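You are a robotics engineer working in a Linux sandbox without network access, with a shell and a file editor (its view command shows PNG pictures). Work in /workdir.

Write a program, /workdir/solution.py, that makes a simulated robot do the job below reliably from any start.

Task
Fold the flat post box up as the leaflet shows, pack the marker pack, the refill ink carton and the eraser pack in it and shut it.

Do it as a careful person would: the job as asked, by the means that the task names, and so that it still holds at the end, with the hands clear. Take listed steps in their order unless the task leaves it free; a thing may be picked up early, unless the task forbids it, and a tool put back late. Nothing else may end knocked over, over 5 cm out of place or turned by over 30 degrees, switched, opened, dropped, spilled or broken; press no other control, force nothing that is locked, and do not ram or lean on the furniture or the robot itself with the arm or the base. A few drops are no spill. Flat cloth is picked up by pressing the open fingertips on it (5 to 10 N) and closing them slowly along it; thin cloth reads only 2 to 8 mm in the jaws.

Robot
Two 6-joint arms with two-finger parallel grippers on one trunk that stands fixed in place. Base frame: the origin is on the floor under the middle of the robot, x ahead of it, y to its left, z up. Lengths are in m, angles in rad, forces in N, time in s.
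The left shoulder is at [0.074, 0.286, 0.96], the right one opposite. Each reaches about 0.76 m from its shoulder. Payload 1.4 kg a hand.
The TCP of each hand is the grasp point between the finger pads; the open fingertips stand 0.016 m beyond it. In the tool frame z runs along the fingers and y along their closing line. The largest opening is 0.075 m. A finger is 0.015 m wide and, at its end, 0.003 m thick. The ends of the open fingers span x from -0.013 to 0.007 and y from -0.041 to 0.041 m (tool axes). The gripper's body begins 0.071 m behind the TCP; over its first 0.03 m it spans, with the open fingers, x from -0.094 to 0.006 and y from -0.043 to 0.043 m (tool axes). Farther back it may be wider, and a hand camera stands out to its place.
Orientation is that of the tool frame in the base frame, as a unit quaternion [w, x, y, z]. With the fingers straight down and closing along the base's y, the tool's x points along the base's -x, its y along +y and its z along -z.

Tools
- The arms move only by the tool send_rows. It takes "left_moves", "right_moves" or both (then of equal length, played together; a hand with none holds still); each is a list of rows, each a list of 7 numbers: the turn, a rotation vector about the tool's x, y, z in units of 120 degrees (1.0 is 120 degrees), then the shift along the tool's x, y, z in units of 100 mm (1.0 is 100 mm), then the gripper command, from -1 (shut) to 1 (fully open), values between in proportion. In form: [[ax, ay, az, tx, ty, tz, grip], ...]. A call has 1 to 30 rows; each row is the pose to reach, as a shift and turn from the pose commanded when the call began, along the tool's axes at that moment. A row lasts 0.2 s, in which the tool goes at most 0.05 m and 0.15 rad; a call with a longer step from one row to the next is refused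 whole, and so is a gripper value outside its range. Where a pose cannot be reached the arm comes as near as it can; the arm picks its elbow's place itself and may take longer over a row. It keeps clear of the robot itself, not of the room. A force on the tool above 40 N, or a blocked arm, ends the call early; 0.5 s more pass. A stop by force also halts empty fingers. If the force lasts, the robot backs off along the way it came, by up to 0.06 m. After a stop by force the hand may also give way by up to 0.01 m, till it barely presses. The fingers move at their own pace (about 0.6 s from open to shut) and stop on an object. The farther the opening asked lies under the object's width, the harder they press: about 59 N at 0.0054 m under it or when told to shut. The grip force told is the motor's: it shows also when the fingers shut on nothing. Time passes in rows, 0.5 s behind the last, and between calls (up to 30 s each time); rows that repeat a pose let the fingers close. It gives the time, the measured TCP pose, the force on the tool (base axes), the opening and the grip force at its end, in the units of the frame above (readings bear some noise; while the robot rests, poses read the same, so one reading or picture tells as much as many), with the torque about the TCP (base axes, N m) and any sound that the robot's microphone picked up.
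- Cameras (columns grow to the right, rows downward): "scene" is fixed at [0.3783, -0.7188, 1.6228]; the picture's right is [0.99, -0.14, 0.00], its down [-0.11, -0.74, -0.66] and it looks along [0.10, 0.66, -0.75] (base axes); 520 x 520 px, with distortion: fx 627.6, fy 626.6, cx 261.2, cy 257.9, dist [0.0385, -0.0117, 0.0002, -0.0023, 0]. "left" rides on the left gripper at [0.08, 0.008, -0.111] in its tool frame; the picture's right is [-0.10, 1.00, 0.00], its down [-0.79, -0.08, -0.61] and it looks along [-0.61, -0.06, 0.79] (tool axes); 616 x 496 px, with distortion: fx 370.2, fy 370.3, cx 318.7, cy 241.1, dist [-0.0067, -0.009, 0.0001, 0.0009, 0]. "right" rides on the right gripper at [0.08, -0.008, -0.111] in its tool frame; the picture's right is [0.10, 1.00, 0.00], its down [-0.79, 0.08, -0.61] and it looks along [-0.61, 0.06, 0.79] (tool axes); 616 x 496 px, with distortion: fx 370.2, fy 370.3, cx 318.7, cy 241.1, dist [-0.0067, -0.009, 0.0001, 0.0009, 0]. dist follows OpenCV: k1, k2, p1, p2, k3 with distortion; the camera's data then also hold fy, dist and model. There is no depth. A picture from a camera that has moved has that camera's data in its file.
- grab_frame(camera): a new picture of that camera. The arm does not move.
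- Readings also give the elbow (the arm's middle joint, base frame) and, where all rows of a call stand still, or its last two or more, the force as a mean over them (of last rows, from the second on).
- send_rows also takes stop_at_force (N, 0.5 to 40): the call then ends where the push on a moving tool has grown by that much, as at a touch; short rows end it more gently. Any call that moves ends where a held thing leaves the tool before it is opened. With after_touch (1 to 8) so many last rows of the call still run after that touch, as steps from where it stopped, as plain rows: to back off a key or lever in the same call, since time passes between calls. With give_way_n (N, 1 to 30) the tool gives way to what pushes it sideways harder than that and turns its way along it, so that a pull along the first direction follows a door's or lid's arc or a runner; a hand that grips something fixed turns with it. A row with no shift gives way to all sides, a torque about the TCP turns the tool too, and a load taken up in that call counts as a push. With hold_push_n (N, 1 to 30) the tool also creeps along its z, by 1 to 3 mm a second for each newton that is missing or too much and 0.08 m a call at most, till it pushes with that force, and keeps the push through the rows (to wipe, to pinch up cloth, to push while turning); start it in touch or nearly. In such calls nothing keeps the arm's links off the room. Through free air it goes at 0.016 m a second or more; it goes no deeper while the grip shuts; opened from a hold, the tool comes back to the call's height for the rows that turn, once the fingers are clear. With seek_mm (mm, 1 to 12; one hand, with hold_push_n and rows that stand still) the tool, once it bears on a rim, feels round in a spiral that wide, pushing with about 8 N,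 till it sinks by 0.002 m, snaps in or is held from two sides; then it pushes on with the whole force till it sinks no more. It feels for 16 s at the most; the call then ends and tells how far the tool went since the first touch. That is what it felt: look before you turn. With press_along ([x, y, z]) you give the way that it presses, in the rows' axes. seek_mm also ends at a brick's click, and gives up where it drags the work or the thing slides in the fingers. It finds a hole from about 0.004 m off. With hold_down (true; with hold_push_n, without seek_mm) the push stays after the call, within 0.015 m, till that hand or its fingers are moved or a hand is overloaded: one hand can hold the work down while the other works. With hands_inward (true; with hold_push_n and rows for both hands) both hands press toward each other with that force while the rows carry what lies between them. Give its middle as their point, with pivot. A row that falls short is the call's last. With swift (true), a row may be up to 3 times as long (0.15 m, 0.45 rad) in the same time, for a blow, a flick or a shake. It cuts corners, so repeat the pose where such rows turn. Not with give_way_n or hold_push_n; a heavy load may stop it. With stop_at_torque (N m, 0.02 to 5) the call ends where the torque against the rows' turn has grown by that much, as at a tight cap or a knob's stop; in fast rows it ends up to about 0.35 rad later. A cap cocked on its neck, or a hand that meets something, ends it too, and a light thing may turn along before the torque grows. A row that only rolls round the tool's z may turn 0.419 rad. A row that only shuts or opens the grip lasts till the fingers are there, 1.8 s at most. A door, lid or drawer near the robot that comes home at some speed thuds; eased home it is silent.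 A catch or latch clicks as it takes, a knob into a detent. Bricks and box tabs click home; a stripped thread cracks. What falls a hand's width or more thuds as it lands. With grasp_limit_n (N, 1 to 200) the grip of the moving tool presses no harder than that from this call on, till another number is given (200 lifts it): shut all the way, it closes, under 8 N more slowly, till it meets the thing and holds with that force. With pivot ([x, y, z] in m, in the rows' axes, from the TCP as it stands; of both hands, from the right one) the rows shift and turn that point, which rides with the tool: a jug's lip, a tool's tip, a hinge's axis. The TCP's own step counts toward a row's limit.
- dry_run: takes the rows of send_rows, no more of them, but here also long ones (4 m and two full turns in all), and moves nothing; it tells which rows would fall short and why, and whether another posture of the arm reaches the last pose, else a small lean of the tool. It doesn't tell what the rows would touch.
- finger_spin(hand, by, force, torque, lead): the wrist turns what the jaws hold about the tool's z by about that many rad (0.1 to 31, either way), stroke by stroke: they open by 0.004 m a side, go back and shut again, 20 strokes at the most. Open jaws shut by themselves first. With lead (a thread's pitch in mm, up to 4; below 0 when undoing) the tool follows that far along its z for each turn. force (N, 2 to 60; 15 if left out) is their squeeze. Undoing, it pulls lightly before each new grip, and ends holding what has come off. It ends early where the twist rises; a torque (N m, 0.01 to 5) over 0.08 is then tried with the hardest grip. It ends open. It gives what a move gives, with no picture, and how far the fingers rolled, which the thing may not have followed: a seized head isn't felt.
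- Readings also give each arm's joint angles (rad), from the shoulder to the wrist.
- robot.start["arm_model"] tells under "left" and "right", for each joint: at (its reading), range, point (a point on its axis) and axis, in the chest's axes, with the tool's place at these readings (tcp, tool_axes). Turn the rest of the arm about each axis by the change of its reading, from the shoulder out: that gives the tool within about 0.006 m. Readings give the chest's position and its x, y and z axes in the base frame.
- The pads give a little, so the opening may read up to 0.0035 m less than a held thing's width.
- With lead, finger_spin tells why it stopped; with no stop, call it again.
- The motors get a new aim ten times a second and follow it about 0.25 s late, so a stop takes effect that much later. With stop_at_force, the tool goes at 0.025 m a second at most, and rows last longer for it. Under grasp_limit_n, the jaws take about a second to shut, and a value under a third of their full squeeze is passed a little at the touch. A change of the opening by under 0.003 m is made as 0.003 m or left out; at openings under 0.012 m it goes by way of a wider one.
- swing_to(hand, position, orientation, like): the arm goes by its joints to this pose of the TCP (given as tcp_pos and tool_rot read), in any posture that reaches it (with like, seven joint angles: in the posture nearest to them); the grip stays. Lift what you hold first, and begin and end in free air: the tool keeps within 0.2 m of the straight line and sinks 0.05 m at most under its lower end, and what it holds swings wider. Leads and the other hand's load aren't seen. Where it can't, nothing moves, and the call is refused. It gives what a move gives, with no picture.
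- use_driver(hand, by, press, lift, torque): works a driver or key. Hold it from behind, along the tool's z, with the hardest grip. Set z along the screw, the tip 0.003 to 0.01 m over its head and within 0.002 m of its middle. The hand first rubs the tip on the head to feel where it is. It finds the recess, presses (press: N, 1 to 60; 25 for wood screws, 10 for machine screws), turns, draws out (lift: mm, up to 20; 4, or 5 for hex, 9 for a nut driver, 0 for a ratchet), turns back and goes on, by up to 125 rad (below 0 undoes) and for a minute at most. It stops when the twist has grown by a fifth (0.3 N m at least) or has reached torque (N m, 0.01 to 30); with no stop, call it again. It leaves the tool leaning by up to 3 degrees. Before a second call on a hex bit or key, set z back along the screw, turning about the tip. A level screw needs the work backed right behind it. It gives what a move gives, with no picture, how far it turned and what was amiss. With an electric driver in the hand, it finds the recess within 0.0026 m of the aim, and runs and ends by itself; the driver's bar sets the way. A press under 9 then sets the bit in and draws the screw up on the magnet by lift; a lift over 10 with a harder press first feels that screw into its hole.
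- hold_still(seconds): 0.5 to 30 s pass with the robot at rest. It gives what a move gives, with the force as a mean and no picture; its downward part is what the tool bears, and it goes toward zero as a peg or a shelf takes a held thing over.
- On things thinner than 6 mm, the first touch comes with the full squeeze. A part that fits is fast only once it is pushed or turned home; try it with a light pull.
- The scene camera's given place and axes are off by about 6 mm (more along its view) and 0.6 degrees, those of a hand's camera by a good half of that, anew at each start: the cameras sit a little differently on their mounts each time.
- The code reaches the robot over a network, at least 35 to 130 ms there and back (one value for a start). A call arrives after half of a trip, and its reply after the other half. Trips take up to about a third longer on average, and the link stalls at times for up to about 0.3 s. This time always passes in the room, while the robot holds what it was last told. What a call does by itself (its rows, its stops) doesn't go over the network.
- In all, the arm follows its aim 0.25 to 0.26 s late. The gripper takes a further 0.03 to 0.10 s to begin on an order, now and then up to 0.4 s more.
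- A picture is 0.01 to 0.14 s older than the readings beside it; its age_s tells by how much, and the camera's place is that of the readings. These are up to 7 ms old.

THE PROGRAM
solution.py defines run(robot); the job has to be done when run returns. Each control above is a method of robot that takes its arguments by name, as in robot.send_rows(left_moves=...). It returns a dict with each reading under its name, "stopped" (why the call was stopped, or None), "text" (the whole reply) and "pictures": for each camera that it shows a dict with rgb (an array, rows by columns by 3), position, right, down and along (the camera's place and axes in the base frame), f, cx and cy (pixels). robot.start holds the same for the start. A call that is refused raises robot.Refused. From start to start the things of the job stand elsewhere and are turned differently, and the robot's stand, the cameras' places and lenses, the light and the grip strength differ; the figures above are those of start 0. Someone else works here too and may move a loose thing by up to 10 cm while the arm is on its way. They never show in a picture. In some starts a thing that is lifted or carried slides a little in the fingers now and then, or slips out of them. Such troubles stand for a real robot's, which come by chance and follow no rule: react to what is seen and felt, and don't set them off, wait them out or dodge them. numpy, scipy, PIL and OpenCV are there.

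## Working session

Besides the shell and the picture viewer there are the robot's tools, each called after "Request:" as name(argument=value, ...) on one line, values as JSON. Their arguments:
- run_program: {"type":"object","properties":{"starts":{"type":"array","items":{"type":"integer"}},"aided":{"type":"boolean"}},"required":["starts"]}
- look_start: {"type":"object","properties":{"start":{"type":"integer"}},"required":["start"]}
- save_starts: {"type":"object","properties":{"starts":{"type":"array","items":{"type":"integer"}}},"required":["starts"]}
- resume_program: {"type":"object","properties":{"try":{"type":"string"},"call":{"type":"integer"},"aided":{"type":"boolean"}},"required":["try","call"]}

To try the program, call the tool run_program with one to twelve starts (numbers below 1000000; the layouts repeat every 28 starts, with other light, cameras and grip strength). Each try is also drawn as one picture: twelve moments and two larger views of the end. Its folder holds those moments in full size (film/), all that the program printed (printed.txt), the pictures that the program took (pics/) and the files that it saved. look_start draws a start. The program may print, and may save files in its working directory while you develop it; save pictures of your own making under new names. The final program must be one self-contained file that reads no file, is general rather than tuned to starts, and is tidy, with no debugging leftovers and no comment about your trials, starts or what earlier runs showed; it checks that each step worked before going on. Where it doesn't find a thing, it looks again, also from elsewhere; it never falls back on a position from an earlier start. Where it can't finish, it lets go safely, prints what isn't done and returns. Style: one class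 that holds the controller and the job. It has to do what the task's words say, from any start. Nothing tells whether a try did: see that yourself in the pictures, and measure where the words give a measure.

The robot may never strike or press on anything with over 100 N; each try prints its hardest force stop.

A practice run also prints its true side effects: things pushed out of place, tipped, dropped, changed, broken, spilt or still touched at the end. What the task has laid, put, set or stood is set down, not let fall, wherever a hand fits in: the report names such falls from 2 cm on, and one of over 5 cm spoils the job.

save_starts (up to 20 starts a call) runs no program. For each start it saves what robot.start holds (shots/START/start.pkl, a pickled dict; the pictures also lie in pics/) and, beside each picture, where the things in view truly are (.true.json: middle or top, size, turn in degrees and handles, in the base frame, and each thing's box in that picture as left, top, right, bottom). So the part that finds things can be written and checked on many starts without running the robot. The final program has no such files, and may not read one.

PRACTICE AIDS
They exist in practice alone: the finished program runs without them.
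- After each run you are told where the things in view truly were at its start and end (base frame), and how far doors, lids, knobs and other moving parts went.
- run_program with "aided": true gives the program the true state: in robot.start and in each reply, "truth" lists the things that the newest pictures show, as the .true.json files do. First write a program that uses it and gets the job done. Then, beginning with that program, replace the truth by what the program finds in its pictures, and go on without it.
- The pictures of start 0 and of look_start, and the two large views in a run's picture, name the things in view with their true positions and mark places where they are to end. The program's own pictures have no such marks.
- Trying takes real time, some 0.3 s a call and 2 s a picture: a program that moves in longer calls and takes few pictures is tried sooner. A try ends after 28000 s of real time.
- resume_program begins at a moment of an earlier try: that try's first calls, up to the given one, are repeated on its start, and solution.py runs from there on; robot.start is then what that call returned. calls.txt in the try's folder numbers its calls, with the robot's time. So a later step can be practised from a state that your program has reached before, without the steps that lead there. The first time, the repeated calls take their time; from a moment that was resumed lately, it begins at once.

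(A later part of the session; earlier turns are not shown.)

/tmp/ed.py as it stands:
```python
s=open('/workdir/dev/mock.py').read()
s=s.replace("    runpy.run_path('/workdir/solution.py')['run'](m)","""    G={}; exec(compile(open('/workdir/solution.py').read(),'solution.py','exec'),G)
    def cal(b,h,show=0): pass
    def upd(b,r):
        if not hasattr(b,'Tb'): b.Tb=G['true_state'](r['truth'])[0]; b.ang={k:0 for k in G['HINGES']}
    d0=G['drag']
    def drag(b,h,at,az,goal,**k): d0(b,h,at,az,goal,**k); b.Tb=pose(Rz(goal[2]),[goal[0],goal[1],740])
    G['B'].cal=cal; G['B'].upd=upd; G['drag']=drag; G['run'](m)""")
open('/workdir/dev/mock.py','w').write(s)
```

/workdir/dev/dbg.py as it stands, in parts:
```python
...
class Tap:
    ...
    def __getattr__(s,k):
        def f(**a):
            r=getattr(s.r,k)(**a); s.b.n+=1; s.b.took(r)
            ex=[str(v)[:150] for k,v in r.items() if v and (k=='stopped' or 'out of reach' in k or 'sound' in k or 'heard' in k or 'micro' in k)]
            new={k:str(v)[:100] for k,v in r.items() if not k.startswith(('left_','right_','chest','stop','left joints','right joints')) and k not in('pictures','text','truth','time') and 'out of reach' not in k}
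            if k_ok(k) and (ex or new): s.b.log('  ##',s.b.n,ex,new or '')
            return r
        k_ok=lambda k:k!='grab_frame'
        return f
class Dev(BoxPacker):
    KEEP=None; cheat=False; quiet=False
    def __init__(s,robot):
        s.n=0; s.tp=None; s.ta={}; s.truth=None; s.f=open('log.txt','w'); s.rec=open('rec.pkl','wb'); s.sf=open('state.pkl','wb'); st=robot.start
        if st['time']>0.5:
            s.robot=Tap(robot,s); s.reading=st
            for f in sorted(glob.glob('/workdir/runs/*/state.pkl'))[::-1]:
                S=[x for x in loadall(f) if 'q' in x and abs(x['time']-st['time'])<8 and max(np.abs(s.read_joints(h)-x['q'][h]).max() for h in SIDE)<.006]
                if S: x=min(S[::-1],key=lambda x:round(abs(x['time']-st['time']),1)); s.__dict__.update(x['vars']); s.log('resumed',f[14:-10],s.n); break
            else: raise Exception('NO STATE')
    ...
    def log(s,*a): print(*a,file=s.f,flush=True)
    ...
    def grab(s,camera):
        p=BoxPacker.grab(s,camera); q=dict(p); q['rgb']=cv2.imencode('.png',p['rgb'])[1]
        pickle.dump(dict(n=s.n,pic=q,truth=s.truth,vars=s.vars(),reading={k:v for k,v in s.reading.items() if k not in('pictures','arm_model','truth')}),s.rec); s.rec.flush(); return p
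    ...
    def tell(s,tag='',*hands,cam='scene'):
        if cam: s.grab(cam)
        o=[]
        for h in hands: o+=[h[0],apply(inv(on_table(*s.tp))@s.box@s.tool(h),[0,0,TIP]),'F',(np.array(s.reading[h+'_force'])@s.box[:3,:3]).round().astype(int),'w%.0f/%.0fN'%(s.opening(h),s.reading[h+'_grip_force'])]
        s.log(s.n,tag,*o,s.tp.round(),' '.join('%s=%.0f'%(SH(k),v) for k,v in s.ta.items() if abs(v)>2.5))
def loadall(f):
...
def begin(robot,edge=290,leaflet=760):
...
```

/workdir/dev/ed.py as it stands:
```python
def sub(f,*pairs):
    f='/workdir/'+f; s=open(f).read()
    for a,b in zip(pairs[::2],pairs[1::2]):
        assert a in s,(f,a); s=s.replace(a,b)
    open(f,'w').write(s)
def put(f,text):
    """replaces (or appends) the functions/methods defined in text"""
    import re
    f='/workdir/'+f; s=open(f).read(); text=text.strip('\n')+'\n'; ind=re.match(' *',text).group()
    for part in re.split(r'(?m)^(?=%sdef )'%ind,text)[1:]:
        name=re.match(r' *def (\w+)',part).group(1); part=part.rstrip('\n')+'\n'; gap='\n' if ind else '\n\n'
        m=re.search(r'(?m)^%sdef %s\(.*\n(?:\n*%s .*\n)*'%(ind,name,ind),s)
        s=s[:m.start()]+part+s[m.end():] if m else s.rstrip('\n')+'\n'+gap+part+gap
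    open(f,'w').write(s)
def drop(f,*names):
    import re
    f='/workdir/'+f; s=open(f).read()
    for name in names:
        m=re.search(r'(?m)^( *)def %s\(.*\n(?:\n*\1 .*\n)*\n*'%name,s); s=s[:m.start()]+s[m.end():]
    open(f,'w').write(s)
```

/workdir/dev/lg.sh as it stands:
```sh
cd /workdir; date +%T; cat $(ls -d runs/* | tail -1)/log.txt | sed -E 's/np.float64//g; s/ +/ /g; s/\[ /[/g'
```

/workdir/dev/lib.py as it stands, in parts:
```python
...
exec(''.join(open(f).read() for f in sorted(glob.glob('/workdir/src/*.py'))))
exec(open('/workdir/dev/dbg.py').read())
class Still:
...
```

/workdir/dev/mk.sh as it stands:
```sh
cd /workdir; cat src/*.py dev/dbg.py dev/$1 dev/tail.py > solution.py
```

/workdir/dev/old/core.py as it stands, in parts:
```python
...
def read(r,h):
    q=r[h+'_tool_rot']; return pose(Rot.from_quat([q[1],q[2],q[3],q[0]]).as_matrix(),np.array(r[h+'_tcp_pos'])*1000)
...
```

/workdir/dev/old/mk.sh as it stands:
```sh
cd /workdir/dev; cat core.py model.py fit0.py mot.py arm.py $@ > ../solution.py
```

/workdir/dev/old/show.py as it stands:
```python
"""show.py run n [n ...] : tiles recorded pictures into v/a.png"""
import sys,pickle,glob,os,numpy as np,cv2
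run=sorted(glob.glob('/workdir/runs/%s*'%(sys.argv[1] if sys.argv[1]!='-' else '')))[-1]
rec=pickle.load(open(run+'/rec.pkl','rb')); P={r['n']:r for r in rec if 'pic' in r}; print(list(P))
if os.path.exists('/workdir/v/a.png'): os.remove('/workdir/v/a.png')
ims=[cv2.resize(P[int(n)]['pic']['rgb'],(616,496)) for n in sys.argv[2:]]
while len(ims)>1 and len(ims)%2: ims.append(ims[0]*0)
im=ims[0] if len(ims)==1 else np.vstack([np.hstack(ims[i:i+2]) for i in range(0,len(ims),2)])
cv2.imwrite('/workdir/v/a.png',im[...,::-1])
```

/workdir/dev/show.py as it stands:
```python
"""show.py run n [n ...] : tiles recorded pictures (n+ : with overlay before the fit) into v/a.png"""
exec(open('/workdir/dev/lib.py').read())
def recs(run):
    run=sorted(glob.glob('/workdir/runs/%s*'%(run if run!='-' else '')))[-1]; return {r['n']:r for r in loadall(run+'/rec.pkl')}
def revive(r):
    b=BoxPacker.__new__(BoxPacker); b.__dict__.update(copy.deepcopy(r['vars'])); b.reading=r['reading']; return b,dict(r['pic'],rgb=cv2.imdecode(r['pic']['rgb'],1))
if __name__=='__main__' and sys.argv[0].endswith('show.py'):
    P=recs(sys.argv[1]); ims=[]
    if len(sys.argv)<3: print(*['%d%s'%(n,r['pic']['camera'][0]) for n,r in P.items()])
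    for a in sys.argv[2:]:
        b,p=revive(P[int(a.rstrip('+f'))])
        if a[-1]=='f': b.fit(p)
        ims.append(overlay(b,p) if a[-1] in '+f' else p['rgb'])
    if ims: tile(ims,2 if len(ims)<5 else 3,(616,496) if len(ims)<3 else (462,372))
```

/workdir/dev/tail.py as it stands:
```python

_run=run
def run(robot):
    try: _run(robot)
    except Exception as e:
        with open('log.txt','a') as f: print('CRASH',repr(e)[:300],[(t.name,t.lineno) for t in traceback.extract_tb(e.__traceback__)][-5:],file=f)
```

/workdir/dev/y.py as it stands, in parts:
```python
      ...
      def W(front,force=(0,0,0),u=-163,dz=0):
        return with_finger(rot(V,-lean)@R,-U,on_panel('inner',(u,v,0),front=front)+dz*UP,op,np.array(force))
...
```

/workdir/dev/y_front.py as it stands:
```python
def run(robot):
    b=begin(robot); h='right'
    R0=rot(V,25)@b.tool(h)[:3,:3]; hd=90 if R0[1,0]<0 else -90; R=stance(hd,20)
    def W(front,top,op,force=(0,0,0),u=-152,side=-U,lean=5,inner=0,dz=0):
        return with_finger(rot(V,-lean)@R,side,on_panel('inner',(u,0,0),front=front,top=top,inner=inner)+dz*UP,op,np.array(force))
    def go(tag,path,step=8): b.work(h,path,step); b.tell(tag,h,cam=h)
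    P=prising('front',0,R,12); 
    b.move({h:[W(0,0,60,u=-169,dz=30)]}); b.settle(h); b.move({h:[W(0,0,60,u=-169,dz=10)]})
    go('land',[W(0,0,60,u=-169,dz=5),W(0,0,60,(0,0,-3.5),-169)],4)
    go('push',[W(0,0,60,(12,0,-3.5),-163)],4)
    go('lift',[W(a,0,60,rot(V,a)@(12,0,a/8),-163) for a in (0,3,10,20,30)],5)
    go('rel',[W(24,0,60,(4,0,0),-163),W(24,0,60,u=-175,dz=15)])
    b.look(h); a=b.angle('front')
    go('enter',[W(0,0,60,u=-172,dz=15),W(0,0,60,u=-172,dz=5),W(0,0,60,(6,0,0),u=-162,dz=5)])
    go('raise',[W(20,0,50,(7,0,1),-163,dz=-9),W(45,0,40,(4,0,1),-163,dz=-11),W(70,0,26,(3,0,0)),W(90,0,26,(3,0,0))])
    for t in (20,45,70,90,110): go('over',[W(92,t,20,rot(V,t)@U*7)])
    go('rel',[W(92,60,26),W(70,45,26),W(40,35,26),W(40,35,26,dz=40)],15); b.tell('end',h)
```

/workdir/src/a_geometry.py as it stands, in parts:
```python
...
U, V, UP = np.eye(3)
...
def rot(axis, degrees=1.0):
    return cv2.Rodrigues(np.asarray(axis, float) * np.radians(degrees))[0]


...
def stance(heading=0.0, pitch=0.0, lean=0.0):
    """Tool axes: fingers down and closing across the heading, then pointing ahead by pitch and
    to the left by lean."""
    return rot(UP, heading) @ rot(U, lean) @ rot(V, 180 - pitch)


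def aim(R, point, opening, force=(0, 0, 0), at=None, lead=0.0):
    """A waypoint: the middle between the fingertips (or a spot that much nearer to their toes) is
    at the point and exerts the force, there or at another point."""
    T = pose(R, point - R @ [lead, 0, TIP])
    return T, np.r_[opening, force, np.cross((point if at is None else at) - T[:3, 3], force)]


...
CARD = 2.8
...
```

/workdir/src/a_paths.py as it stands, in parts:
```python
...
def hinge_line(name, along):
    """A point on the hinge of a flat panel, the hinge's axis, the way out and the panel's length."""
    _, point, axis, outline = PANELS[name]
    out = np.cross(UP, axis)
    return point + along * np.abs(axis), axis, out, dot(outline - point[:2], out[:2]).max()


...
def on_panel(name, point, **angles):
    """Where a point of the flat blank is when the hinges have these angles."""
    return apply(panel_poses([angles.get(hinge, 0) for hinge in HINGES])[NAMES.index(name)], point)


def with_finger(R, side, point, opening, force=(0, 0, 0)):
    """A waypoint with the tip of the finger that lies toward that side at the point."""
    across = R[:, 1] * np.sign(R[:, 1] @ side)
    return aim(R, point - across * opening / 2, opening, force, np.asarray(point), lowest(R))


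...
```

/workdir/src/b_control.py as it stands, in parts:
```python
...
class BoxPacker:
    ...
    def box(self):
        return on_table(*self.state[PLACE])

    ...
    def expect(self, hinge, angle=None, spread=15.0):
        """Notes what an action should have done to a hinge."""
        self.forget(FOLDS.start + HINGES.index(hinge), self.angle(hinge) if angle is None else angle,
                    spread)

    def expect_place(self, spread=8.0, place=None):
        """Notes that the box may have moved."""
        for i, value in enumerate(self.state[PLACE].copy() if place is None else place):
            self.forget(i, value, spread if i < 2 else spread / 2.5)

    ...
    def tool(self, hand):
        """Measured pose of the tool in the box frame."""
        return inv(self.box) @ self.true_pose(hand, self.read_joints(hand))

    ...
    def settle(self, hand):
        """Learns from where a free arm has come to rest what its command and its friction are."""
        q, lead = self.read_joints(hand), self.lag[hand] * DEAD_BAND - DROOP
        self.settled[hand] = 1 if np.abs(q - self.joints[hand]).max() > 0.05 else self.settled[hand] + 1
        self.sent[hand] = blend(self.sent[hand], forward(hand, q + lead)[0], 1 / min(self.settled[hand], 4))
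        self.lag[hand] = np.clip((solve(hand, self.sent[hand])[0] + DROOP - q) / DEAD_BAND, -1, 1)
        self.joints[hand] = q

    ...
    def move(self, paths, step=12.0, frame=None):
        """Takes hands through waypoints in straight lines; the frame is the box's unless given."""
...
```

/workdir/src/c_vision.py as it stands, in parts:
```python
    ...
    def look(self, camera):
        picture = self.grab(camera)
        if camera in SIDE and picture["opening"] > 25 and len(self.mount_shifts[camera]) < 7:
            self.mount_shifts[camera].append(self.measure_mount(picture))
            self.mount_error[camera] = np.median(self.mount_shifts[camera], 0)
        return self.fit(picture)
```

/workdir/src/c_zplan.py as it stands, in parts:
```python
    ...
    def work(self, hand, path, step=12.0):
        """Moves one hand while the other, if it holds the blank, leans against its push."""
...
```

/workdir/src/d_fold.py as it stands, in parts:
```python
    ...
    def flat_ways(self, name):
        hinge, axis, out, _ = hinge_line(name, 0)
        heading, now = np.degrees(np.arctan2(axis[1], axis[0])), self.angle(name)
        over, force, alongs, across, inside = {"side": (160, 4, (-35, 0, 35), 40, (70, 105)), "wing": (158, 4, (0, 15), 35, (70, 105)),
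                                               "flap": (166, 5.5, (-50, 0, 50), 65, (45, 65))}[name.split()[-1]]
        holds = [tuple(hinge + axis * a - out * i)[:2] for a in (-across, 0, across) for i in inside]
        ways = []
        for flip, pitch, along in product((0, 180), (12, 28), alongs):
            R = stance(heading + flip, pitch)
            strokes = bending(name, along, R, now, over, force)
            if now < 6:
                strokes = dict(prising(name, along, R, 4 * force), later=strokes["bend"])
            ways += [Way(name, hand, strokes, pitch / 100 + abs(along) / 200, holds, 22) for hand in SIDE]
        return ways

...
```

```bash
cd /workdir
python3 - <<'EOF'
exec(open('/workdir/dev/ed.py').read())
put('src/a_paths.py','''
def prising(hinge, axis, out, length, R, push, far=28):
    """A finger's pad pushes against the edge of a flat panel and lifts it till its crease gives."""
    def at_edge(angle, outside=-1, push=0.0, lift=0.0, height=0):
        Q = rot(axis, angle)
        point = hinge + Q @ (out * (length + outside) - UP * CARD / 2) + UP * height
        return with_finger(rot(axis, -5) @ R, out, point, 60, Q @ (UP * lift - out * push))

    return {"land": [at_edge(0, 6, height=5), at_edge(0, 6, lift=-4)],
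            "push": [at_edge(0, push=12, lift=-5)],
            "lift": [at_edge(angle, push=12, lift=angle / 4.5) for angle in (0, 4, 8)]
            + [at_edge(angle, push=push, lift=push / 4) for angle in (15, far)],
            "release": [at_edge(far - 5, push=5, lift=2), at_edge(far - 5, 8, height=25)]}
''')
sub('src/d_fold.py','prising(name, along, R, 4 * force)','prising(*hinge_line(name, along), R, 4.2 * force)')
s=open('/workdir/dev/y_front.py').read()
a=s.index("    P=prising"); c=s.index("    b.look(h); a=")
s=s[:a]+'''    P=prising(np.array([-101.7,0,1.4]),V,-U,62,R,18,48)
    b.move({h:[W(0,0,60,u=-169,dz=30)]}); b.settle(h); b.move({h:[W(0,0,60,u=-169,dz=10)]})
    for k in P: go(k,P[k],4 if k!='release' else 12)
'''+s[c:]
open('/workdir/dev/y.py','w').write(s)
sub('dev/dbg.py',"if abs(v)>2.5))","if abs(v-s.told.get(k,0))>1.5)); s.told=dict(s.ta)","KEEP=None;","KEEP=None; told={};")
EOF
sh dev/mk.sh y.py; python3 dev/mock.py 036 158 2>&1 | tail -4
```

```text
call 170 arms gap 11
call 171 right at limit [0.9, 1.25, 0.34, 1.25, 1.78, 0.81]
resumed 036_start0 157
 mock ok 171 calls 22.0 s
```

Request:
resume_program(try="036_start0", call=158, aided=true)

```text
start 0: the program ran to its end; ended at 422 s after 28 calls; force stops 0; side effects: post box is still touched; picture: runs/039_start0/film.png
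truly, at the start (base frame, m): flat post box middle [0.441, 0.028, 0.741], turned -80.0 degrees; marker pack middle [0.481, -0.239, 0.758], turned 106.0 degrees; flat post box inside top [0.442, 0.029, 0.743], turned -80.0 degrees; refill ink carton middle [0.568, -0.238, 0.76], turned 99.0 degrees; eraser pack middle [0.639, -0.19, 0.757], turned 111.0 degrees; flat post box inner wall middle [0.303, 0.005, 0.741], turned to -0.0 degrees (shut 90.0, open 0.0); flat post box wall top middle [0.329, 0.009, 0.741], turned to -0.0 degrees (shut 90.0, open 0.0); flat post box front wall middle [0.356, 0.014, 0.741], turned to -0.0 degrees (shut 90.0, open 0.0); flat post box left front ear middle [0.335, 0.128, 0.741], turned to -0.0 degrees (shut 90.0, open 0.0); flat post box right front ear middle [0.374, -0.1, 0.741], turned to -0.0 degrees (shut 90.0, open 0.0); flat post box left side middle [0.421, 0.142, 0.741], turned to 0.0 degrees (shut 90.0, open 0.0); flat post box right side middle [0.46, -0.086, 0.741], turned to 0.0 degrees (shut 90.0, open 0.0); flat post box back wall middle [0.525, 0.043, 0.741], turned to -0.0 degrees (shut 90.0, open 0.0); flat post box left back ear middle [0.505, 0.156, 0.741], turned to 0.0 degrees (shut 90.0, open 0.0); flat post box right back ear middle [0.544, -0.071, 0.741], turned to 0.0 degrees (shut 90.0, open 0.0); flat post box lid middle [0.605, 0.056, 0.741], turned to -0.0 degrees (shut 90.0, open 0.0)
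truly, at the end (base frame, m): flat post box middle [0.404, 0.173, 0.741], turned 1.0 degrees; marker pack middle [0.481, -0.239, 0.758], turned 106.0 degrees; flat post box inside top [0.404, 0.175, 0.743], turned 1.0 degrees; refill ink carton middle [0.568, -0.238, 0.76], turned 99.0 degrees; eraser pack middle [0.639, -0.19, 0.757], turned 111.0 degrees; flat post box left side middle [0.31, 0.171, 0.766], turned to 84.3 degrees (shut 90.0, open 0.0); flat post box left back ear middle [0.336, 0.232, 0.768], turned to 85.3 degrees (shut 90.0, open 0.0); flat post box left front ear middle [0.341, 0.111, 0.768], turned to 85.5 degrees (shut 90.0, open 0.0); flat post box back wall middle [0.402, 0.259, 0.741], turned to 0.0 degrees (shut 90.0, open 0.0); flat post box front wall middle [0.406, 0.087, 0.742], turned to 1.1 degrees (shut 90.0, open 0.0); flat post box right front ear middle [0.471, 0.115, 0.769], turned to 86.3 degrees (shut 90.0, open 0.0); flat post box wall top middle [0.407, 0.06, 0.742], turned to -0.3 degrees (shut 90.0, open 0.0); flat post box inner wall middle [0.407, 0.033, 0.743], turned to -0.6 degrees (shut 90.0, open 0.0); flat post box right back ear middle [0.47, 0.235, 0.768], turned to 85.1 degrees (shut 90.0, open 0.0); flat post box right side middle [0.498, 0.175, 0.766], turned to 83.5 degrees (shut 90.0, open 0.0); flat post box lid middle [0.401, 0.339, 0.742], turned to 0.0 degrees (shut 90.0, open 0.0)
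truly, parts that move: flat post box inner wall turns from 90 (shut) to 0 (open) degrees: -0 at the start, -0.6 to 0.1 on the way, -0.6 at the end; flat post box wall top turns from 90 (shut) to 0 (open) degrees: -0 at the start, -0.3 to -0 on the way, -0.3 at the end; flat post box front wall turns from 90 (shut) to 0 (open) degrees: -0 at the start, -0 to 1.1 on the way, 1.1 at the end; flat post box left front ear turns from 90 (shut) to 0 (open) degrees: -0 at the start, -0 to 85.5 on the way, 85.5 at the end; flat post box right front ear turns from 90 (shut) to 0 (open) degrees: -0 at the start, -0 to 86.3 on the way, 86.3 at the end; flat post box left side turns from 90 (shut) to 0 (open) degrees: 0 at the start, 0 to 84.3 on the way, 84.3 at the end; flat post box right side turns from 90 (shut) to 0 (open) degrees: 0 at the start, 0 to 83.5 on the way, 83.5 at the end; flat post box back wall turns from 90 (shut) to 0 (open) degrees: -0 at the start, -0 to -0 on the way, 0 at the end
```

```bash
sh /workdir/dev/lg.sh
```

```text
13:40:53
resumed 036_start0 157
161 land r [-140.8 -3.4 5. ] F [-5 8 7] w60/0N [404. 175. 91.] lfe=86 rfe=86 ls=84 rs=84 lbe=85 rbe=85
163 push r [-128.3 1.5 6.3] F [-14 4 4] w61/3N [404. 174. 91.] 
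165 lift r [-49.6 29.7 54.5] F [-4 3 1] w60/0N [404. 174. 91.] 
167 release r [-121.9 -5.3 77.3] F [0 0 -4] w60/0N [404. 174. 91.] 
170 enter r [-103.7 -0.6 24.6] F [-8 4 1] w60/0N [404. 174. 91.] 
172 raise r [-36.3 0.1 103.4] F [-10 8 -1] w25/0N [404. 174. 91.] 
174 over r [-16.3 12.7 88.4] F [-3 1 0] w20/0N [404. 174. 91.] 
176 over r [-10.4 15.2 67.7] F [-7 4 1] w20/0N [404. 174. 91.] 
178 over r [-16.9 16.1 38.9] F [-5 4 2] w20/0N [404. 173. 91.] 
180 over r [-25.3 14.6 18.2] F [-5 3 2] w20/0N [404. 173. 91.] 
182 over r [-33. 10.9 3.1] F [4 -1 0] w20/0N [404. 173. 91.] 
184 rel r [-97.9 -6. 115.8] F [-2 1 -3] w26/0N [404. 173. 91.] 
185 end r [-97.9 -6. 115.8] F [-2 1 -3] w26/0N [404. 173. 91.] 
```

```bash
cd /workdir && cp dev/y.py dev/y_front.py && cat > dev/y.py <<'EOF'
def run(robot):
    b=begin(robot); h='right'
    R0=rot(V,25)@b.tool(h)[:3,:3]; hd=90 if R0[1,0]<0 else -90; R=rot(V,-5)@stance(hd,25)
    def W(a,push=0,lift=0,outside=-1,dz=0):
        Q=rot(V,a); return with_finger(R,-U,np.array([-101.7,0,1.4])+Q@(-U*(62+outside)-UP*1.4)+dz*UP,60,Q@(push,0,lift))
    def A(): b.grab(h); F=np.array(b.reading[h+'_force'])@b.box[:3,:3]; return '%.1f/%.1f/%.1f F%d,%d,%d |'%(b.ta['front'],b.ta['top'],b.ta['inner'],*F)
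    for push,angles in ((12,(8,16,22)),(18,(8,16,22,28)),(24,(8,16,22,28,34)),(24,(8,16,24,32,40,48))):
        b.move({h:[W(0,0,0,6,30),W(0,0,0,6,12)]}); b.settle(h); b.expect_place(4); b.look(h); t=[]
        b.work(h,[W(0,0,0,6,5),W(0,0,-4,6)],4); b.work(h,[W(0,12,-5)],4); b.work(h,[W(0,12,0),W(4,12,1)],4)
        for a in angles:
            b.work(h,[W(a,push,a/8)],4); t.append(A())
        b.work(h,[W(a-10,10,2),W(12,5,1),W(8,2,0),W(8,0,0,8)],5); t.append(A())
        b.log(push,*t,b.tp)
EOF
sh dev/mk.sh y.py; python3 dev/mock.py 036 158 2>&1 | tail -4
```

```text
18 0.1/-0.1/0.1 F0,1,0 | 0.1/-0.1/0.1 F0,1,0 | 0.1/-0.1/0.1 F0,1,0 | 0.1/-0.1/0.1 F0,1,0 | 0.1/-0.1/0.1 F0,1,0 | [403.6 174.7  91.3]
24 0.1/-0.1/0.1 F0,1,0 | 0.1/-0.1/0.1 F0,1,0 | 0.1/-0.1/0.1 F0,1,0 | 0.1/-0.1/0.1 F0,1,0 | 0.1/-0.1/0.1 F0,1,0 | 0.1/-0.1/0.1 F0,1,0 | [403.6 174.7  91.3]
24 0.1/-0.1/0.1 F0,1,0 | 0.1/-0.1/0.1 F0,1,0 | 0.1/-0.1/0.1 F0,1,0 | 0.1/-0.1/0.1 F0,1,0 | 0.1/-0.1/0.1 F0,1,0 | 0.1/-0.1/0.1 F0,1,0 | 0.1/-0.1/0.1 F0,1,0 | [403.6 174.7  91.3]
 mock ok 195 calls 45.2 s
```

Request:
resume_program(try="036_start0", call=158, aided=true)

```text
start 0: the program ran to its end; ended at 464 s after 64 calls; force stops 0; side effects: post box is still touched; post box front is still touched; picture: runs/040_start0/film.png
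truly, at the start (base frame, m): flat post box middle [0.441, 0.028, 0.741], turned -80.0 degrees; marker pack middle [0.481, -0.239, 0.758], turned 106.0 degrees; flat post box inside top [0.442, 0.029, 0.743], turned -80.0 degrees; refill ink carton middle [0.568, -0.238, 0.76], turned 99.0 degrees; eraser pack middle [0.639, -0.19, 0.757], turned 111.0 degrees; flat post box inner wall middle [0.303, 0.005, 0.741], turned to -0.0 degrees (shut 90.0, open 0.0); flat post box wall top middle [0.329, 0.009, 0.741], turned to -0.0 degrees (shut 90.0, open 0.0); flat post box front wall middle [0.356, 0.014, 0.741], turned to -0.0 degrees (shut 90.0, open 0.0); flat post box left front ear middle [0.335, 0.128, 0.741], turned to -0.0 degrees (shut 90.0, open 0.0); flat post box right front ear middle [0.374, -0.1, 0.741], turned to -0.0 degrees (shut 90.0, open 0.0); flat post box left side middle [0.421, 0.142, 0.741], turned to 0.0 degrees (shut 90.0, open 0.0); flat post box right side middle [0.46, -0.086, 0.741], turned to 0.0 degrees (shut 90.0, open 0.0); flat post box back wall middle [0.525, 0.043, 0.741], turned to -0.0 degrees (shut 90.0, open 0.0); flat post box left back ear middle [0.505, 0.156, 0.741], turned to 0.0 degrees (shut 90.0, open 0.0); flat post box right back ear middle [0.544, -0.071, 0.741], turned to 0.0 degrees (shut 90.0, open 0.0); flat post box lid middle [0.605, 0.056, 0.741], turned to -0.0 degrees (shut 90.0, open 0.0)
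truly, at the end (base frame, m): flat post box middle [0.405, 0.17, 0.741], turned 1.0 degrees; marker pack middle [0.481, -0.239, 0.758], turned 106.0 degrees; flat post box inside top [0.405, 0.171, 0.743], turned 1.0 degrees; refill ink carton middle [0.568, -0.238, 0.76], turned 99.0 degrees; eraser pack middle [0.639, -0.19, 0.757], turned 111.0 degrees; flat post box inner wall middle [0.407, 0.048, 0.78], turned to 12.7 degrees (shut 90.0, open 0.0); flat post box wall top middle [0.407, 0.059, 0.755], turned to 41.2 degrees (shut 90.0, open 0.0); flat post box left side middle [0.311, 0.168, 0.766], turned to 84.3 degrees (shut 90.0, open 0.0); flat post box left back ear middle [0.337, 0.229, 0.768], turned to 85.2 degrees (shut 90.0, open 0.0); flat post box front wall middle [0.406, 0.084, 0.747], turned to 12.9 degrees (shut 90.0, open 0.0); flat post box left front ear middle [0.341, 0.108, 0.768], turned to 85.5 degrees (shut 90.0, open 0.0); flat post box back wall middle [0.403, 0.255, 0.742], turned to 0.0 degrees (shut 90.0, open 0.0); flat post box right front ear middle [0.471, 0.111, 0.769], turned to 86.3 degrees (shut 90.0, open 0.0); flat post box right back ear middle [0.471, 0.231, 0.768], turned to 85.1 degrees (shut 90.0, open 0.0); flat post box right side middle [0.499, 0.171, 0.766], turned to 83.5 degrees (shut 90.0, open 0.0); flat post box lid middle [0.402, 0.336, 0.742], turned to -0.0 degrees (shut 90.0, open 0.0)
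truly, parts that move: flat post box inner wall turns from 90 (shut) to 0 (open) degrees: -0 at the start, -0 to 30.8 on the way, 12.7 at the end; flat post box wall top turns from 90 (shut) to 0 (open) degrees: -0 at the start, -0.1 to 79.1 on the way, 41.2 at the end; flat post box front wall turns from 90 (shut) to 0 (open) degrees: -0 at the start, -0 to 43.6 on the way, 12.9 at the end; flat post box left front ear turns from 90 (shut) to 0 (open) degrees: -0 at the start, -0 to 85.5 on the way, 85.5 at the end; flat post box right front ear turns from 90 (shut) to 0 (open) degrees: -0 at the start, -0 to 86.3 on the way, 86.3 at the end; flat post box left side turns from 90 (shut) to 0 (open) degrees: 0 at the start, 0 to 84.3 on the way, 84.3 at the end; flat post box right side turns from 90 (shut) to 0 (open) degrees: 0 at the start, 0 to 83.5 on the way, 83.5 at the end; flat post box back wall turns from 90 (shut) to 0 (open) degrees: -0 at the start, -0 to -0 on the way, 0 at the end
```

```bash
sh /workdir/dev/lg.sh
```

```text
13:44:02
resumed 036_start0 157
159 look r 0.79 [-4.5 0.5 -0.1] 
12 4.8/3.2/2.7 F-6,-2,-2 | 6.8/5.7/5.1 F-2,-7,-3 | 8.5/7.5/6.7 F-8,0,-2 | 0.6/1.1/1.2 F6,-5,-1 | [403.6 174.3 91.3]
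18 5.4/8.9/8.3 F-9,-6,-1 | 7.0/11.5/10.7 F-11,-3,0 | 7.9/13.3/12.5 F-9,-5,0 | 9.1/14.9/14.0 F-11,-2,0 | 0.6/1.1/1.2 F6,-4,-2 | [403.9 174.1 91.3]
187 look r 0.76 [-3.3 -0.7 -0. ] 
24 16.2/79.1/29.1 F-10,2,0 | 1.7/50.6/11.3 F-6,5,-1 | 1.7/50.6/11.3 F-2,1,-1 | 1.7/50.6/11.3 F-3,2,0 | 1.7/50.6/11.3 F-2,0,0 | -0.0/8.1/4.1 F7,-4,-2 | [404.6 170.6 91.2]
204 look r 0.53 [-2.8 -1.5 -0.5] top=0(28) inner=0(8)
24 24.7/66.5/13.9 F-8,-2,-2 | 29.4/66.5/13.9 F-9,-2,-2 | 32.0/66.5/13.9 F-6,-5,0 | 36.0/64.5/13.6 F-6,-3,-1 | 43.6/62.2/13.5 F-10,1,0 | 37.4/62.2/13.4 F-8,0,4 | 12.9/41.2/12.7 F4,-2,-2 | [404.9 169.5 91. ]
```

```bash
cd /workdir && cat > dev/y.py <<'EOF'
def run(robot):
    b=begin(robot); h='right'
    R0=rot(V,25)@b.tool(h)[:3,:3]; hd=90 if R0[1,0]<0 else -90; R=stance(hd,30)
    def W(front,top,op,force=(0,0,0),u=-152,side=-U,lean=5,inner=0,dz=0):
        return with_finger(rot(V,-lean)@R,side,on_panel('inner',(u,-10,0),front=front,top=top,inner=inner)+dz*UP,op,np.array(force))
    def go(tag,path,step=8): b.work(h,path,step); b.tell(tag,h,cam=h)
    b.move({h:[W(0,0,60,u=-170,dz=30)]}); b.settle(h); b.move({h:[W(0,0,60,u=-170,dz=10)]})
    land=[W(0,0,60,u=-170,dz=5),W(0,0,60,(0,0,-4),-170)]
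    go('land',land,4)
    go('push',[W(0,0,60,(12,0,-5),-163)],4)
    go('lift',[W(0,0,60,(12,0,0),-163),W(7,6,60,(12,0,1),-163,inner=6),W(5,3,60,(5,0,1),-163,inner=3),W(3,2,60,(2,0,0),-163,inner=2),W(3,2,60,u=-171,inner=2)],4)
    go('land',land,4)
    go('push',[W(0,0,60,(10,0,-5),-163)],4)
    go('raise',[W(0,0,60,(10,0,0),-163),W(8,6,60,(10,0,1),-163,inner=6),W(22,10,60,(9,0,2),-163,inner=9,dz=-4)],5)
    go('raise',[W(45,7,45,(5,0,1),-163,dz=-10,inner=6),W(70,5,26,(3,0,0),inner=4),W(90,5,26,(3,0,0),inner=4)])
    for t in (20,45,70,90,110): go('over',[W(92,t,20,rot(V,t+12)@U*7,inner=12)])
    go('rel',[W(92,60,26),W(70,45,26),W(40,35,26),W(40,35,26,dz=40)],15); b.tell('end',h)
EOF
sh dev/mk.sh y.py; python3 dev/mock.py 036 158 2>&1 | tail -4
```

```text
call 171 arms gap 13
call 172 right at limit [0.97, 1.25, 0.48, 1.04, 1.95, 0.84]
resumed 036_start0 157
 mock ok 172 calls 22.2 s
```

Request:
resume_program(try="036_start0", call=158, aided=true)

```text
start 0: the program ran to its end; ended at 423 s after 29 calls; force stops 0; side effects: post box is still touched; picture: runs/041_start0/film.png
truly, at the start (base frame, m): flat post box middle [0.441, 0.028, 0.741], turned -80.0 degrees; marker pack middle [0.481, -0.239, 0.758], turned 106.0 degrees; flat post box inside top [0.442, 0.029, 0.743], turned -80.0 degrees; refill ink carton middle [0.568, -0.238, 0.76], turned 99.0 degrees; eraser pack middle [0.639, -0.19, 0.757], turned 111.0 degrees; flat post box inner wall middle [0.303, 0.005, 0.741], turned to -0.0 degrees (shut 90.0, open 0.0); flat post box wall top middle [0.329, 0.009, 0.741], turned to -0.0 degrees (shut 90.0, open 0.0); flat post box front wall middle [0.356, 0.014, 0.741], turned to -0.0 degrees (shut 90.0, open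 0.0); flat post box left front ear middle [0.335, 0.128, 0.741], turned to -0.0 degrees (shut 90.0, open 0.0); flat post box right front ear middle [0.374, -0.1, 0.741], turned to -0.0 degrees (shut 90.0, open 0.0); flat post box left side middle [0.421, 0.142, 0.741], turned to 0.0 degrees (shut 90.0, open 0.0); flat post box right side middle [0.46, -0.086, 0.741], turned to 0.0 degrees (shut 90.0, open 0.0); flat post box back wall middle [0.525, 0.043, 0.741], turned to -0.0 degrees (shut 90.0, open 0.0); flat post box left back ear middle [0.505, 0.156, 0.741], turned to 0.0 degrees (shut 90.0, open 0.0); flat post box right back ear middle [0.544, -0.071, 0.741], turned to 0.0 degrees (shut 90.0, open 0.0); flat post box lid middle [0.605, 0.056, 0.741], turned to -0.0 degrees (shut 90.0, open 0.0)
truly, at the end (base frame, m): flat post box middle [0.404, 0.174, 0.741], turned 1.0 degrees; marker pack middle [0.481, -0.239, 0.758], turned 106.0 degrees; flat post box inside top [0.404, 0.175, 0.743], turned 1.0 degrees; refill ink carton middle [0.568, -0.238, 0.76], turned 99.0 degrees; eraser pack middle [0.639, -0.19, 0.757], turned 111.0 degrees; flat post box left side middle [0.31, 0.172, 0.766], turned to 84.5 degrees (shut 90.0, open 0.0); flat post box left back ear middle [0.336, 0.233, 0.768], turned to 85.3 degrees (shut 90.0, open 0.0); flat post box inner wall middle [0.406, 0.074, 0.802], turned to 21.8 degrees (shut 90.0, open 0.0); flat post box left front ear middle [0.341, 0.112, 0.768], turned to 85.7 degrees (shut 90.0, open 0.0); flat post box wall top middle [0.406, 0.074, 0.775], turned to 31.4 degrees (shut 90.0, open 0.0); flat post box back wall middle [0.402, 0.26, 0.741], turned to 0.0 degrees (shut 90.0, open 0.0); flat post box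 front wall middle [0.406, 0.094, 0.757], turned to 39.5 degrees (shut 90.0, open 0.0); flat post box right front ear middle [0.471, 0.115, 0.769], turned to 86.5 degrees (shut 90.0, open 0.0); flat post box right back ear middle [0.47, 0.236, 0.768], turned to 85.1 degrees (shut 90.0, open 0.0); flat post box right side middle [0.498, 0.176, 0.766], turned to 83.5 degrees (shut 90.0, open 0.0); flat post box lid middle [0.4, 0.34, 0.742], turned to 0.0 degrees (shut 90.0, open 0.0)
truly, parts that move: flat post box inner wall turns from 90 (shut) to 0 (open) degrees: -0 at the start, -0 to 61.3 on the way, 21.8 at the end; flat post box wall top turns from 90 (shut) to 0 (open) degrees: -0 at the start, -0.1 to 84.4 on the way, 31.4 at the end; flat post box front wall turns from 90 (shut) to 0 (open) degrees: -0 at the start, -0 to 91.7 on the way, 39.5 at the end; flat post box left front ear turns from 90 (shut) to 0 (open) degrees: -0 at the start, -0 to 104.2 on the way, 85.7 at the end; flat post box right front ear turns from 90 (shut) to 0 (open) degrees: -0 at the start, -0 to 102.9 on the way, 86.5 at the end; flat post box left side turns from 90 (shut) to 0 (open) degrees: 0 at the start, 0 to 88.8 on the way, 84.5 at the end; flat post box right side turns from 90 (shut) to 0 (open) degrees: 0 at the start, 0 to 88.8 on the way, 83.5 at the end; flat post box back wall turns from 90 (shut) to 0 (open) degrees: -0 at the start, -0 to -0 on the way, 0 at the end
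```

```bash
sh /workdir/dev/lg.sh
```

```text
13:45:37
resumed 036_start0 157
161 land r [-142.1 -13.7 6.2] F [2 1 8] w60/0N [404. 175. 91.] lfe=86 rfe=86 ls=84 rs=84 lbe=85 rbe=85
163 push r [-128.3 -8.9 7. ] F [-15 3 4] w61/3N [404. 174. 91.] 
165 lift r [-141. -15.6 14.9] F [4 -2 -2] w60/0N [404. 174. 91.] 
167 land r [-141.8 -12.4 5.8] F [-1 1 7] w60/0N [404. 174. 91.] 
169 push r [-129.1 -8.6 7.1] F [-13 1 4] w60/3N [404. 174. 91.] 
171 raise r [-105.4 -9.7 72.9] F [-11 5 -1] w60/2N [404. 174. 91.] inner=10 top=12 front=31
173 raise r [-41.9 -11.5 100.2] F [-11 5 -1] w26/0N [404. 174. 91.] inner=6 top=7 front=89 lfe=89 rfe=89
175 over r [-24.6 -10.1 91.4] F [-19 9 1] w19/2N [404. 174. 91.] inner=13 top=23 front=92 lfe=104 rfe=103
177 over r [-10.2 -10.4 76.9] F [0 -1 6] w19/1N [404. 174. 91.] top=51
179 over r [-7.4 -10.6 60.8] F [-1 0 7] w19/1N [404. 174. 91.] inner=28 top=60 lfe=102
181 over r [-11.7 -13.4 51.4] F [6 -4 9] w19/0N [404. 174. 91.] inner=57 top=48 lfe=99 rfe=99
183 over r [-21.6 -15.5 24.2] F [-11 9 4] w19/0N [404. 174. 91.] inner=61 top=84 front=88 lfe=89 rfe=89 ls=89 rs=89
185 rel r [-96.1 -15.1 117.9] F [4 -2 -2] w26/0N [404. 174. 91.] inner=22 top=31 front=40 lfe=86 rfe=86 ls=84 rs=84
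186 end r [-96.1 -15.1 117.9] F [4 -2 -2] w26/0N [404. 174. 91.] 
```

```bash
cd /workdir && cp dev/y.py dev/y_front.py && cat > dev/y.py <<'EOF'
def run(robot):
    b=begin(robot); h='right'
    hd=90 if b.tool(h)[1,0]<0 else -90; R=stance(hd,30)
    def W(front,top,inner,op,f=0,u=-154,d=(0,0,0)):
        return with_finger(R,U,on_panel('inner',(u,-10,0),front=front,top=top,inner=inner)+d,op,rot(V,front+top+inner)@UP*f)
    def go(tag,path,step=8): b.work(h,path,step); b.tell(tag,h,cam=h)
    b.move({h:[W(40,31,22,60,d=(-20,0,30))]}); b.settle(h)
    go('in',[W(40,31,22,60,d=(-20,0,0)),W(40,31,22,60,d=(-4,0,0)),W(70,35,25,60,2,d=(-3,0,0))])
    go('a',[W(88,45,35,70,4)])
    go('b',[W(89,60,55,70,6)])
    go('c',[W(89,85,62,34,6)])
    go('d',[W(90,90,75,22,3)])
    e=np.array([-58,-10,14.])
    for op in (14,10,6,0): go('e',[aim(R,e,op,-4*UP,lead=7)]*2)
    go('f',[aim(R,e,0,-12*UP,lead=7)]*2)
    go('g',[aim(R,e,30,lead=7)]*2+[aim(R,e+60*UP,30,lead=7)]); b.tell('end',h)
EOF
sh dev/mk.sh y.py; python3 dev/mock.py 041 186 2>&1 | tail -4
```

```text
resumed 041_start0 184
 mock ok 196 calls 11.8 s
```

Request:
resume_program(try="041_start0", call=186, aided=true)

```text
start 0: the program ran to its end; ended at 445 s after 24 calls; force stops 0; side effects: post box is still touched; picture: runs/042_start0/film.png
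truly, at the start (base frame, m): flat post box middle [0.441, 0.028, 0.741], turned -80.0 degrees; marker pack middle [0.481, -0.239, 0.758], turned 106.0 degrees; flat post box inside top [0.442, 0.029, 0.743], turned -80.0 degrees; refill ink carton middle [0.568, -0.238, 0.76], turned 99.0 degrees; eraser pack middle [0.639, -0.19, 0.757], turned 111.0 degrees; flat post box inner wall middle [0.303, 0.005, 0.741], turned to -0.0 degrees (shut 90.0, open 0.0); flat post box wall top middle [0.329, 0.009, 0.741], turned to -0.0 degrees (shut 90.0, open 0.0); flat post box front wall middle [0.356, 0.014, 0.741], turned to -0.0 degrees (shut 90.0, open 0.0); flat post box left front ear middle [0.335, 0.128, 0.741], turned to -0.0 degrees (shut 90.0, open 0.0); flat post box right front ear middle [0.374, -0.1, 0.741], turned to -0.0 degrees (shut 90.0, open 0.0); flat post box left side middle [0.421, 0.142, 0.741], turned to 0.0 degrees (shut 90.0, open 0.0); flat post box right side middle [0.46, -0.086, 0.741], turned to 0.0 degrees (shut 90.0, open 0.0); flat post box back wall middle [0.525, 0.043, 0.741], turned to -0.0 degrees (shut 90.0, open 0.0); flat post box left back ear middle [0.505, 0.156, 0.741], turned to 0.0 degrees (shut 90.0, open 0.0); flat post box right back ear middle [0.544, -0.071, 0.741], turned to 0.0 degrees (shut 90.0, open 0.0); flat post box lid middle [0.605, 0.056, 0.741], turned to -0.0 degrees (shut 90.0, open 0.0)
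truly, at the end (base frame, m): flat post box middle [0.404, 0.174, 0.742], turned 1.0 degrees; marker pack middle [0.481, -0.239, 0.758], turned 106.0 degrees; flat post box inside top [0.404, 0.175, 0.743], turned 1.0 degrees; refill ink carton middle [0.568, -0.238, 0.76], turned 99.0 degrees; eraser pack middle [0.639, -0.19, 0.757], turned 111.0 degrees; flat post box wall top middle [0.405, 0.115, 0.79], turned to 75.4 degrees (shut 90.0, open 0.0); flat post box left side middle [0.312, 0.172, 0.766], turned to 88.6 degrees (shut 90.0, open 0.0); flat post box left back ear middle [0.338, 0.233, 0.766], turned to 85.2 degrees (shut 90.0, open 0.0); flat post box inner wall middle [0.405, 0.119, 0.768], turned to 103.5 degrees (shut 90.0, open 0.0); flat post box front wall middle [0.405, 0.112, 0.766], turned to 89.6 degrees (shut 90.0, open 0.0); flat post box left front ear middle [0.343, 0.114, 0.766], turned to 89.6 degrees (shut 90.0, open 0.0); flat post box right front ear middle [0.468, 0.116, 0.766], turned to 89.6 degrees (shut 90.0, open 0.0); flat post box back wall middle [0.403, 0.259, 0.742], turned to 0.0 degrees (shut 90.0, open 0.0); flat post box right side middle [0.497, 0.175, 0.766], turned to 88.5 degrees (shut 90.0, open 0.0); flat post box right back ear middle [0.469, 0.235, 0.766], turned to 84.9 degrees (shut 90.0, open 0.0); flat post box lid middle [0.402, 0.34, 0.741], turned to -0.0 degrees (shut 90.0, open 0.0)
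truly, parts that move: flat post box inner wall turns from 90 (shut) to 0 (open) degrees: -0 at the start, -0 to 105.7 on the way, 103.5 at the end; flat post box wall top turns from 90 (shut) to 0 (open) degrees: -0 at the start, -0.1 to 90.9 on the way, 75.4 at the end; flat post box front wall turns from 90 (shut) to 0 (open) degrees: -0 at the start, -0 to 91.7 on the way, 89.6 at the end; flat post box left front ear turns from 90 (shut) to 0 (open) degrees: -0 at the start, -0 to 104.2 on the way, 89.6 at the end; flat post box right front ear turns from 90 (shut) to 0 (open) degrees: -0 at the start, -0 to 102.9 on the way, 89.6 at the end; flat post box left side turns from 90 (shut) to 0 (open) degrees: 0 at the start, 0 to 89.2 on the way, 88.6 at the end; flat post box right side turns from 90 (shut) to 0 (open) degrees: 0 at the start, 0 to 89.2 on the way, 88.5 at the end; flat post box back wall turns from 90 (shut) to 0 (open) degrees: -0 at the start, -0 to -0 on the way, 0 at the end
```

```bash
sh /workdir/dev/lg.sh; tail -2 /workdir/runs/041*/calls.txt
```

```text
13:48:47
resumed 041_start0 184
187 in r [-84.2 -11.7 84. ] F [-13 7 -1] w60/0N [404. 174. 91.] inner=30 top=45 front=63 lfe=86 rfe=86 ls=84 rs=84
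189 a r [-61.1 -10.8 58.8] F [-15 8 2] w70/0N [404. 174. 91.] inner=42 top=61 front=79 lfe=90 rfe=93
191 b r [-62.2 -13.4 26.6] F [3 -1 4] w70/1N [404. 173. 91.] inner=56 top=81 front=87 rfe=89 ls=88 rs=88
193 c r [-56. -18.6 13. ] F [-6 7 3] w35/1N [404. 173. 91.] inner=66 top=91
195 d r [-54.1 -19.6 12.7] F [0 1 0] w23/7N [404. 173. 91.] inner=76 top=88
197 e r [-57.2 -18.1 12.2] F [5 -6 1] w14/8N [404. 173. 91.] inner=102 top=71
 ## 198 ['stopped in row 2 (right hand): the held thing left the tool; the commanded pose is now the measured one'] 
199 e r [-59.1 -16.3 10.5] F [0 0 1] w10/2N [405. 173. 91.] inner=105 top=74
201 e r [-57.4 -14.9 11.5] F [1 -2 -1] w9/33N [404. 173. 91.] 
203 e r [-57.4 -14.9 11.5] F [1 -1 -1] w8/59N [404. 173. 91.] 
205 f r [-58.4 -13.6 9.2] F [-3 1 7] w8/59N [404. 173. 91.] 
207 g r [-58.2 -15.6 74.5] F [0 -1 -3] w30/0N [404. 174. 91.] inner=104
208 end r [-58.2 -15.6 74.5] F [0 -1 -3] w30/0N [404. 174. 91.] 
186 422.7 s grab_frame
187 422.8 s grab_frame
```

```bash
cd /workdir; python3 - <<'EOF'
import sys; sys.argv=['x']
exec(open('/workdir/dev/show.py').read())
P=recs('042')
for n in (197,199,201):
    print(n,[l for l in P[n]['reading']['text'].split('\n') if not l.startswith(('left','right','chest'))])
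print(P[208]['truth'][0]); print([t for t in P[208]['truth'] if 'inner' in t['name']])
EOF
python3 dev/show.py 042 207 208
```

```text
197 ['time: 434.8']
199 ['time: 436.8', 'stopped in row 2 (right hand): the held thing left the tool; the commanded pose is now the measured one']
201 ['time: 438.7']
{'name': 'flat post box', 'centre': [0.404, 0.174, 0.742], 'size': [0.183, 0.123, 0.003], 'yaw': 1.0, 'tilt': 0, 'foot_top_z': [0.74, 0.743]}
[{'name': 'flat post box inner wall', 'centre': [0.405, 0.119, 0.768], 'handles': [[0.405, 0.119, 0.752]], 'moves': 'turns', 'axis': [-1.0, -0.02, 0.0], 'pivot': [0.405, 0.118, 0.791], 'now': 103.5, 'shut_open': [90.0, 0.0]}]
```

View /workdir/v/a.png

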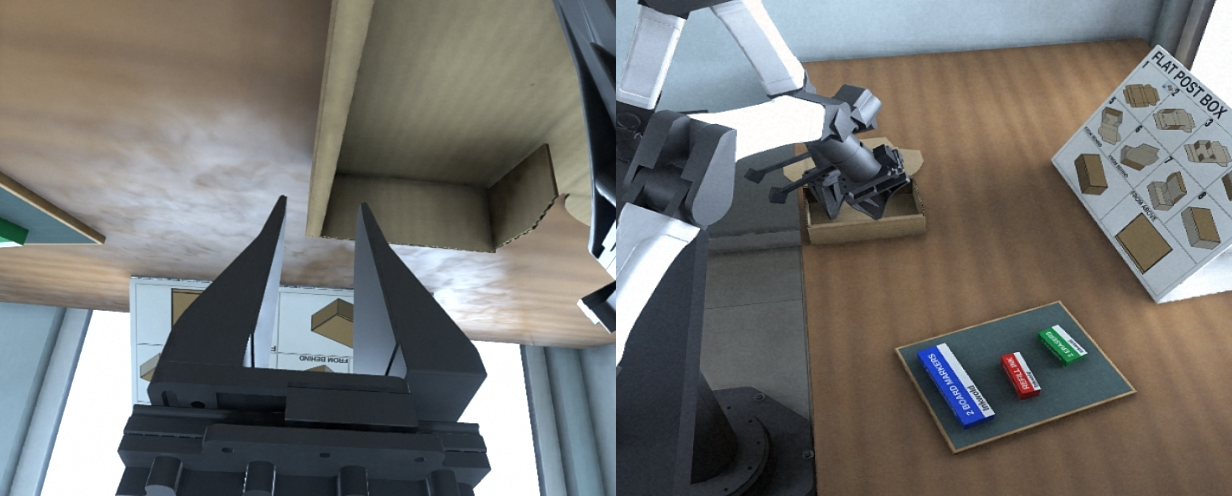

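```bash
cd /workdir && cp dev/y.py dev/y_roll.py && python3 - <<'EOF'
exec(open('/workdir/dev/ed.py').read())
s=open('/workdir/dev/dbg.py').read()
a=s.index("            ex=[str(v)"); c=s.index("            return r\n")
s=s[:a]+'''            ex=[l[:110] for l in r.get('text','').split('\\n') if l and (not l.startswith(('left_','right_','chest','time:')) or 'reach' in l)]
            if k_ok(k) and ex: s.b.log('  ##',s.b.n,ex)
'''+s[c:]
open('/workdir/dev/dbg.py','w').write(s)
EOF
cat > dev/y.py <<'EOF'
def run(robot):
    b=begin(robot); h='right'
    hd=90 if b.tool(h)[1,0]<0 else -90; R=stance(hd,30)
    def go(tag,path,step=8): b.work(h,path,step); b.tell(tag,h,cam=h)
    for k in ('front','top','inner'): b.expect(k,b.ta[k],1)
    b.expect_place(4); b.look(h)
    e=np.array([-57,-10,52.])
    go('in',[aim(R,e+12*UP,0,lead=7)]*2); b.settle(h)
    for f in (4,8,14,22): go('p%d'%f,[aim(R,e,0,-f*UP,lead=7)],5)
    go('g',[aim(R,e+20*UP,0,lead=7)])
EOF
sh dev/mk.sh y.py; tail -2 runs/042*/calls.txt
```

```text
209 444.9 s grab_frame
210 445.0 s grab_frame
```

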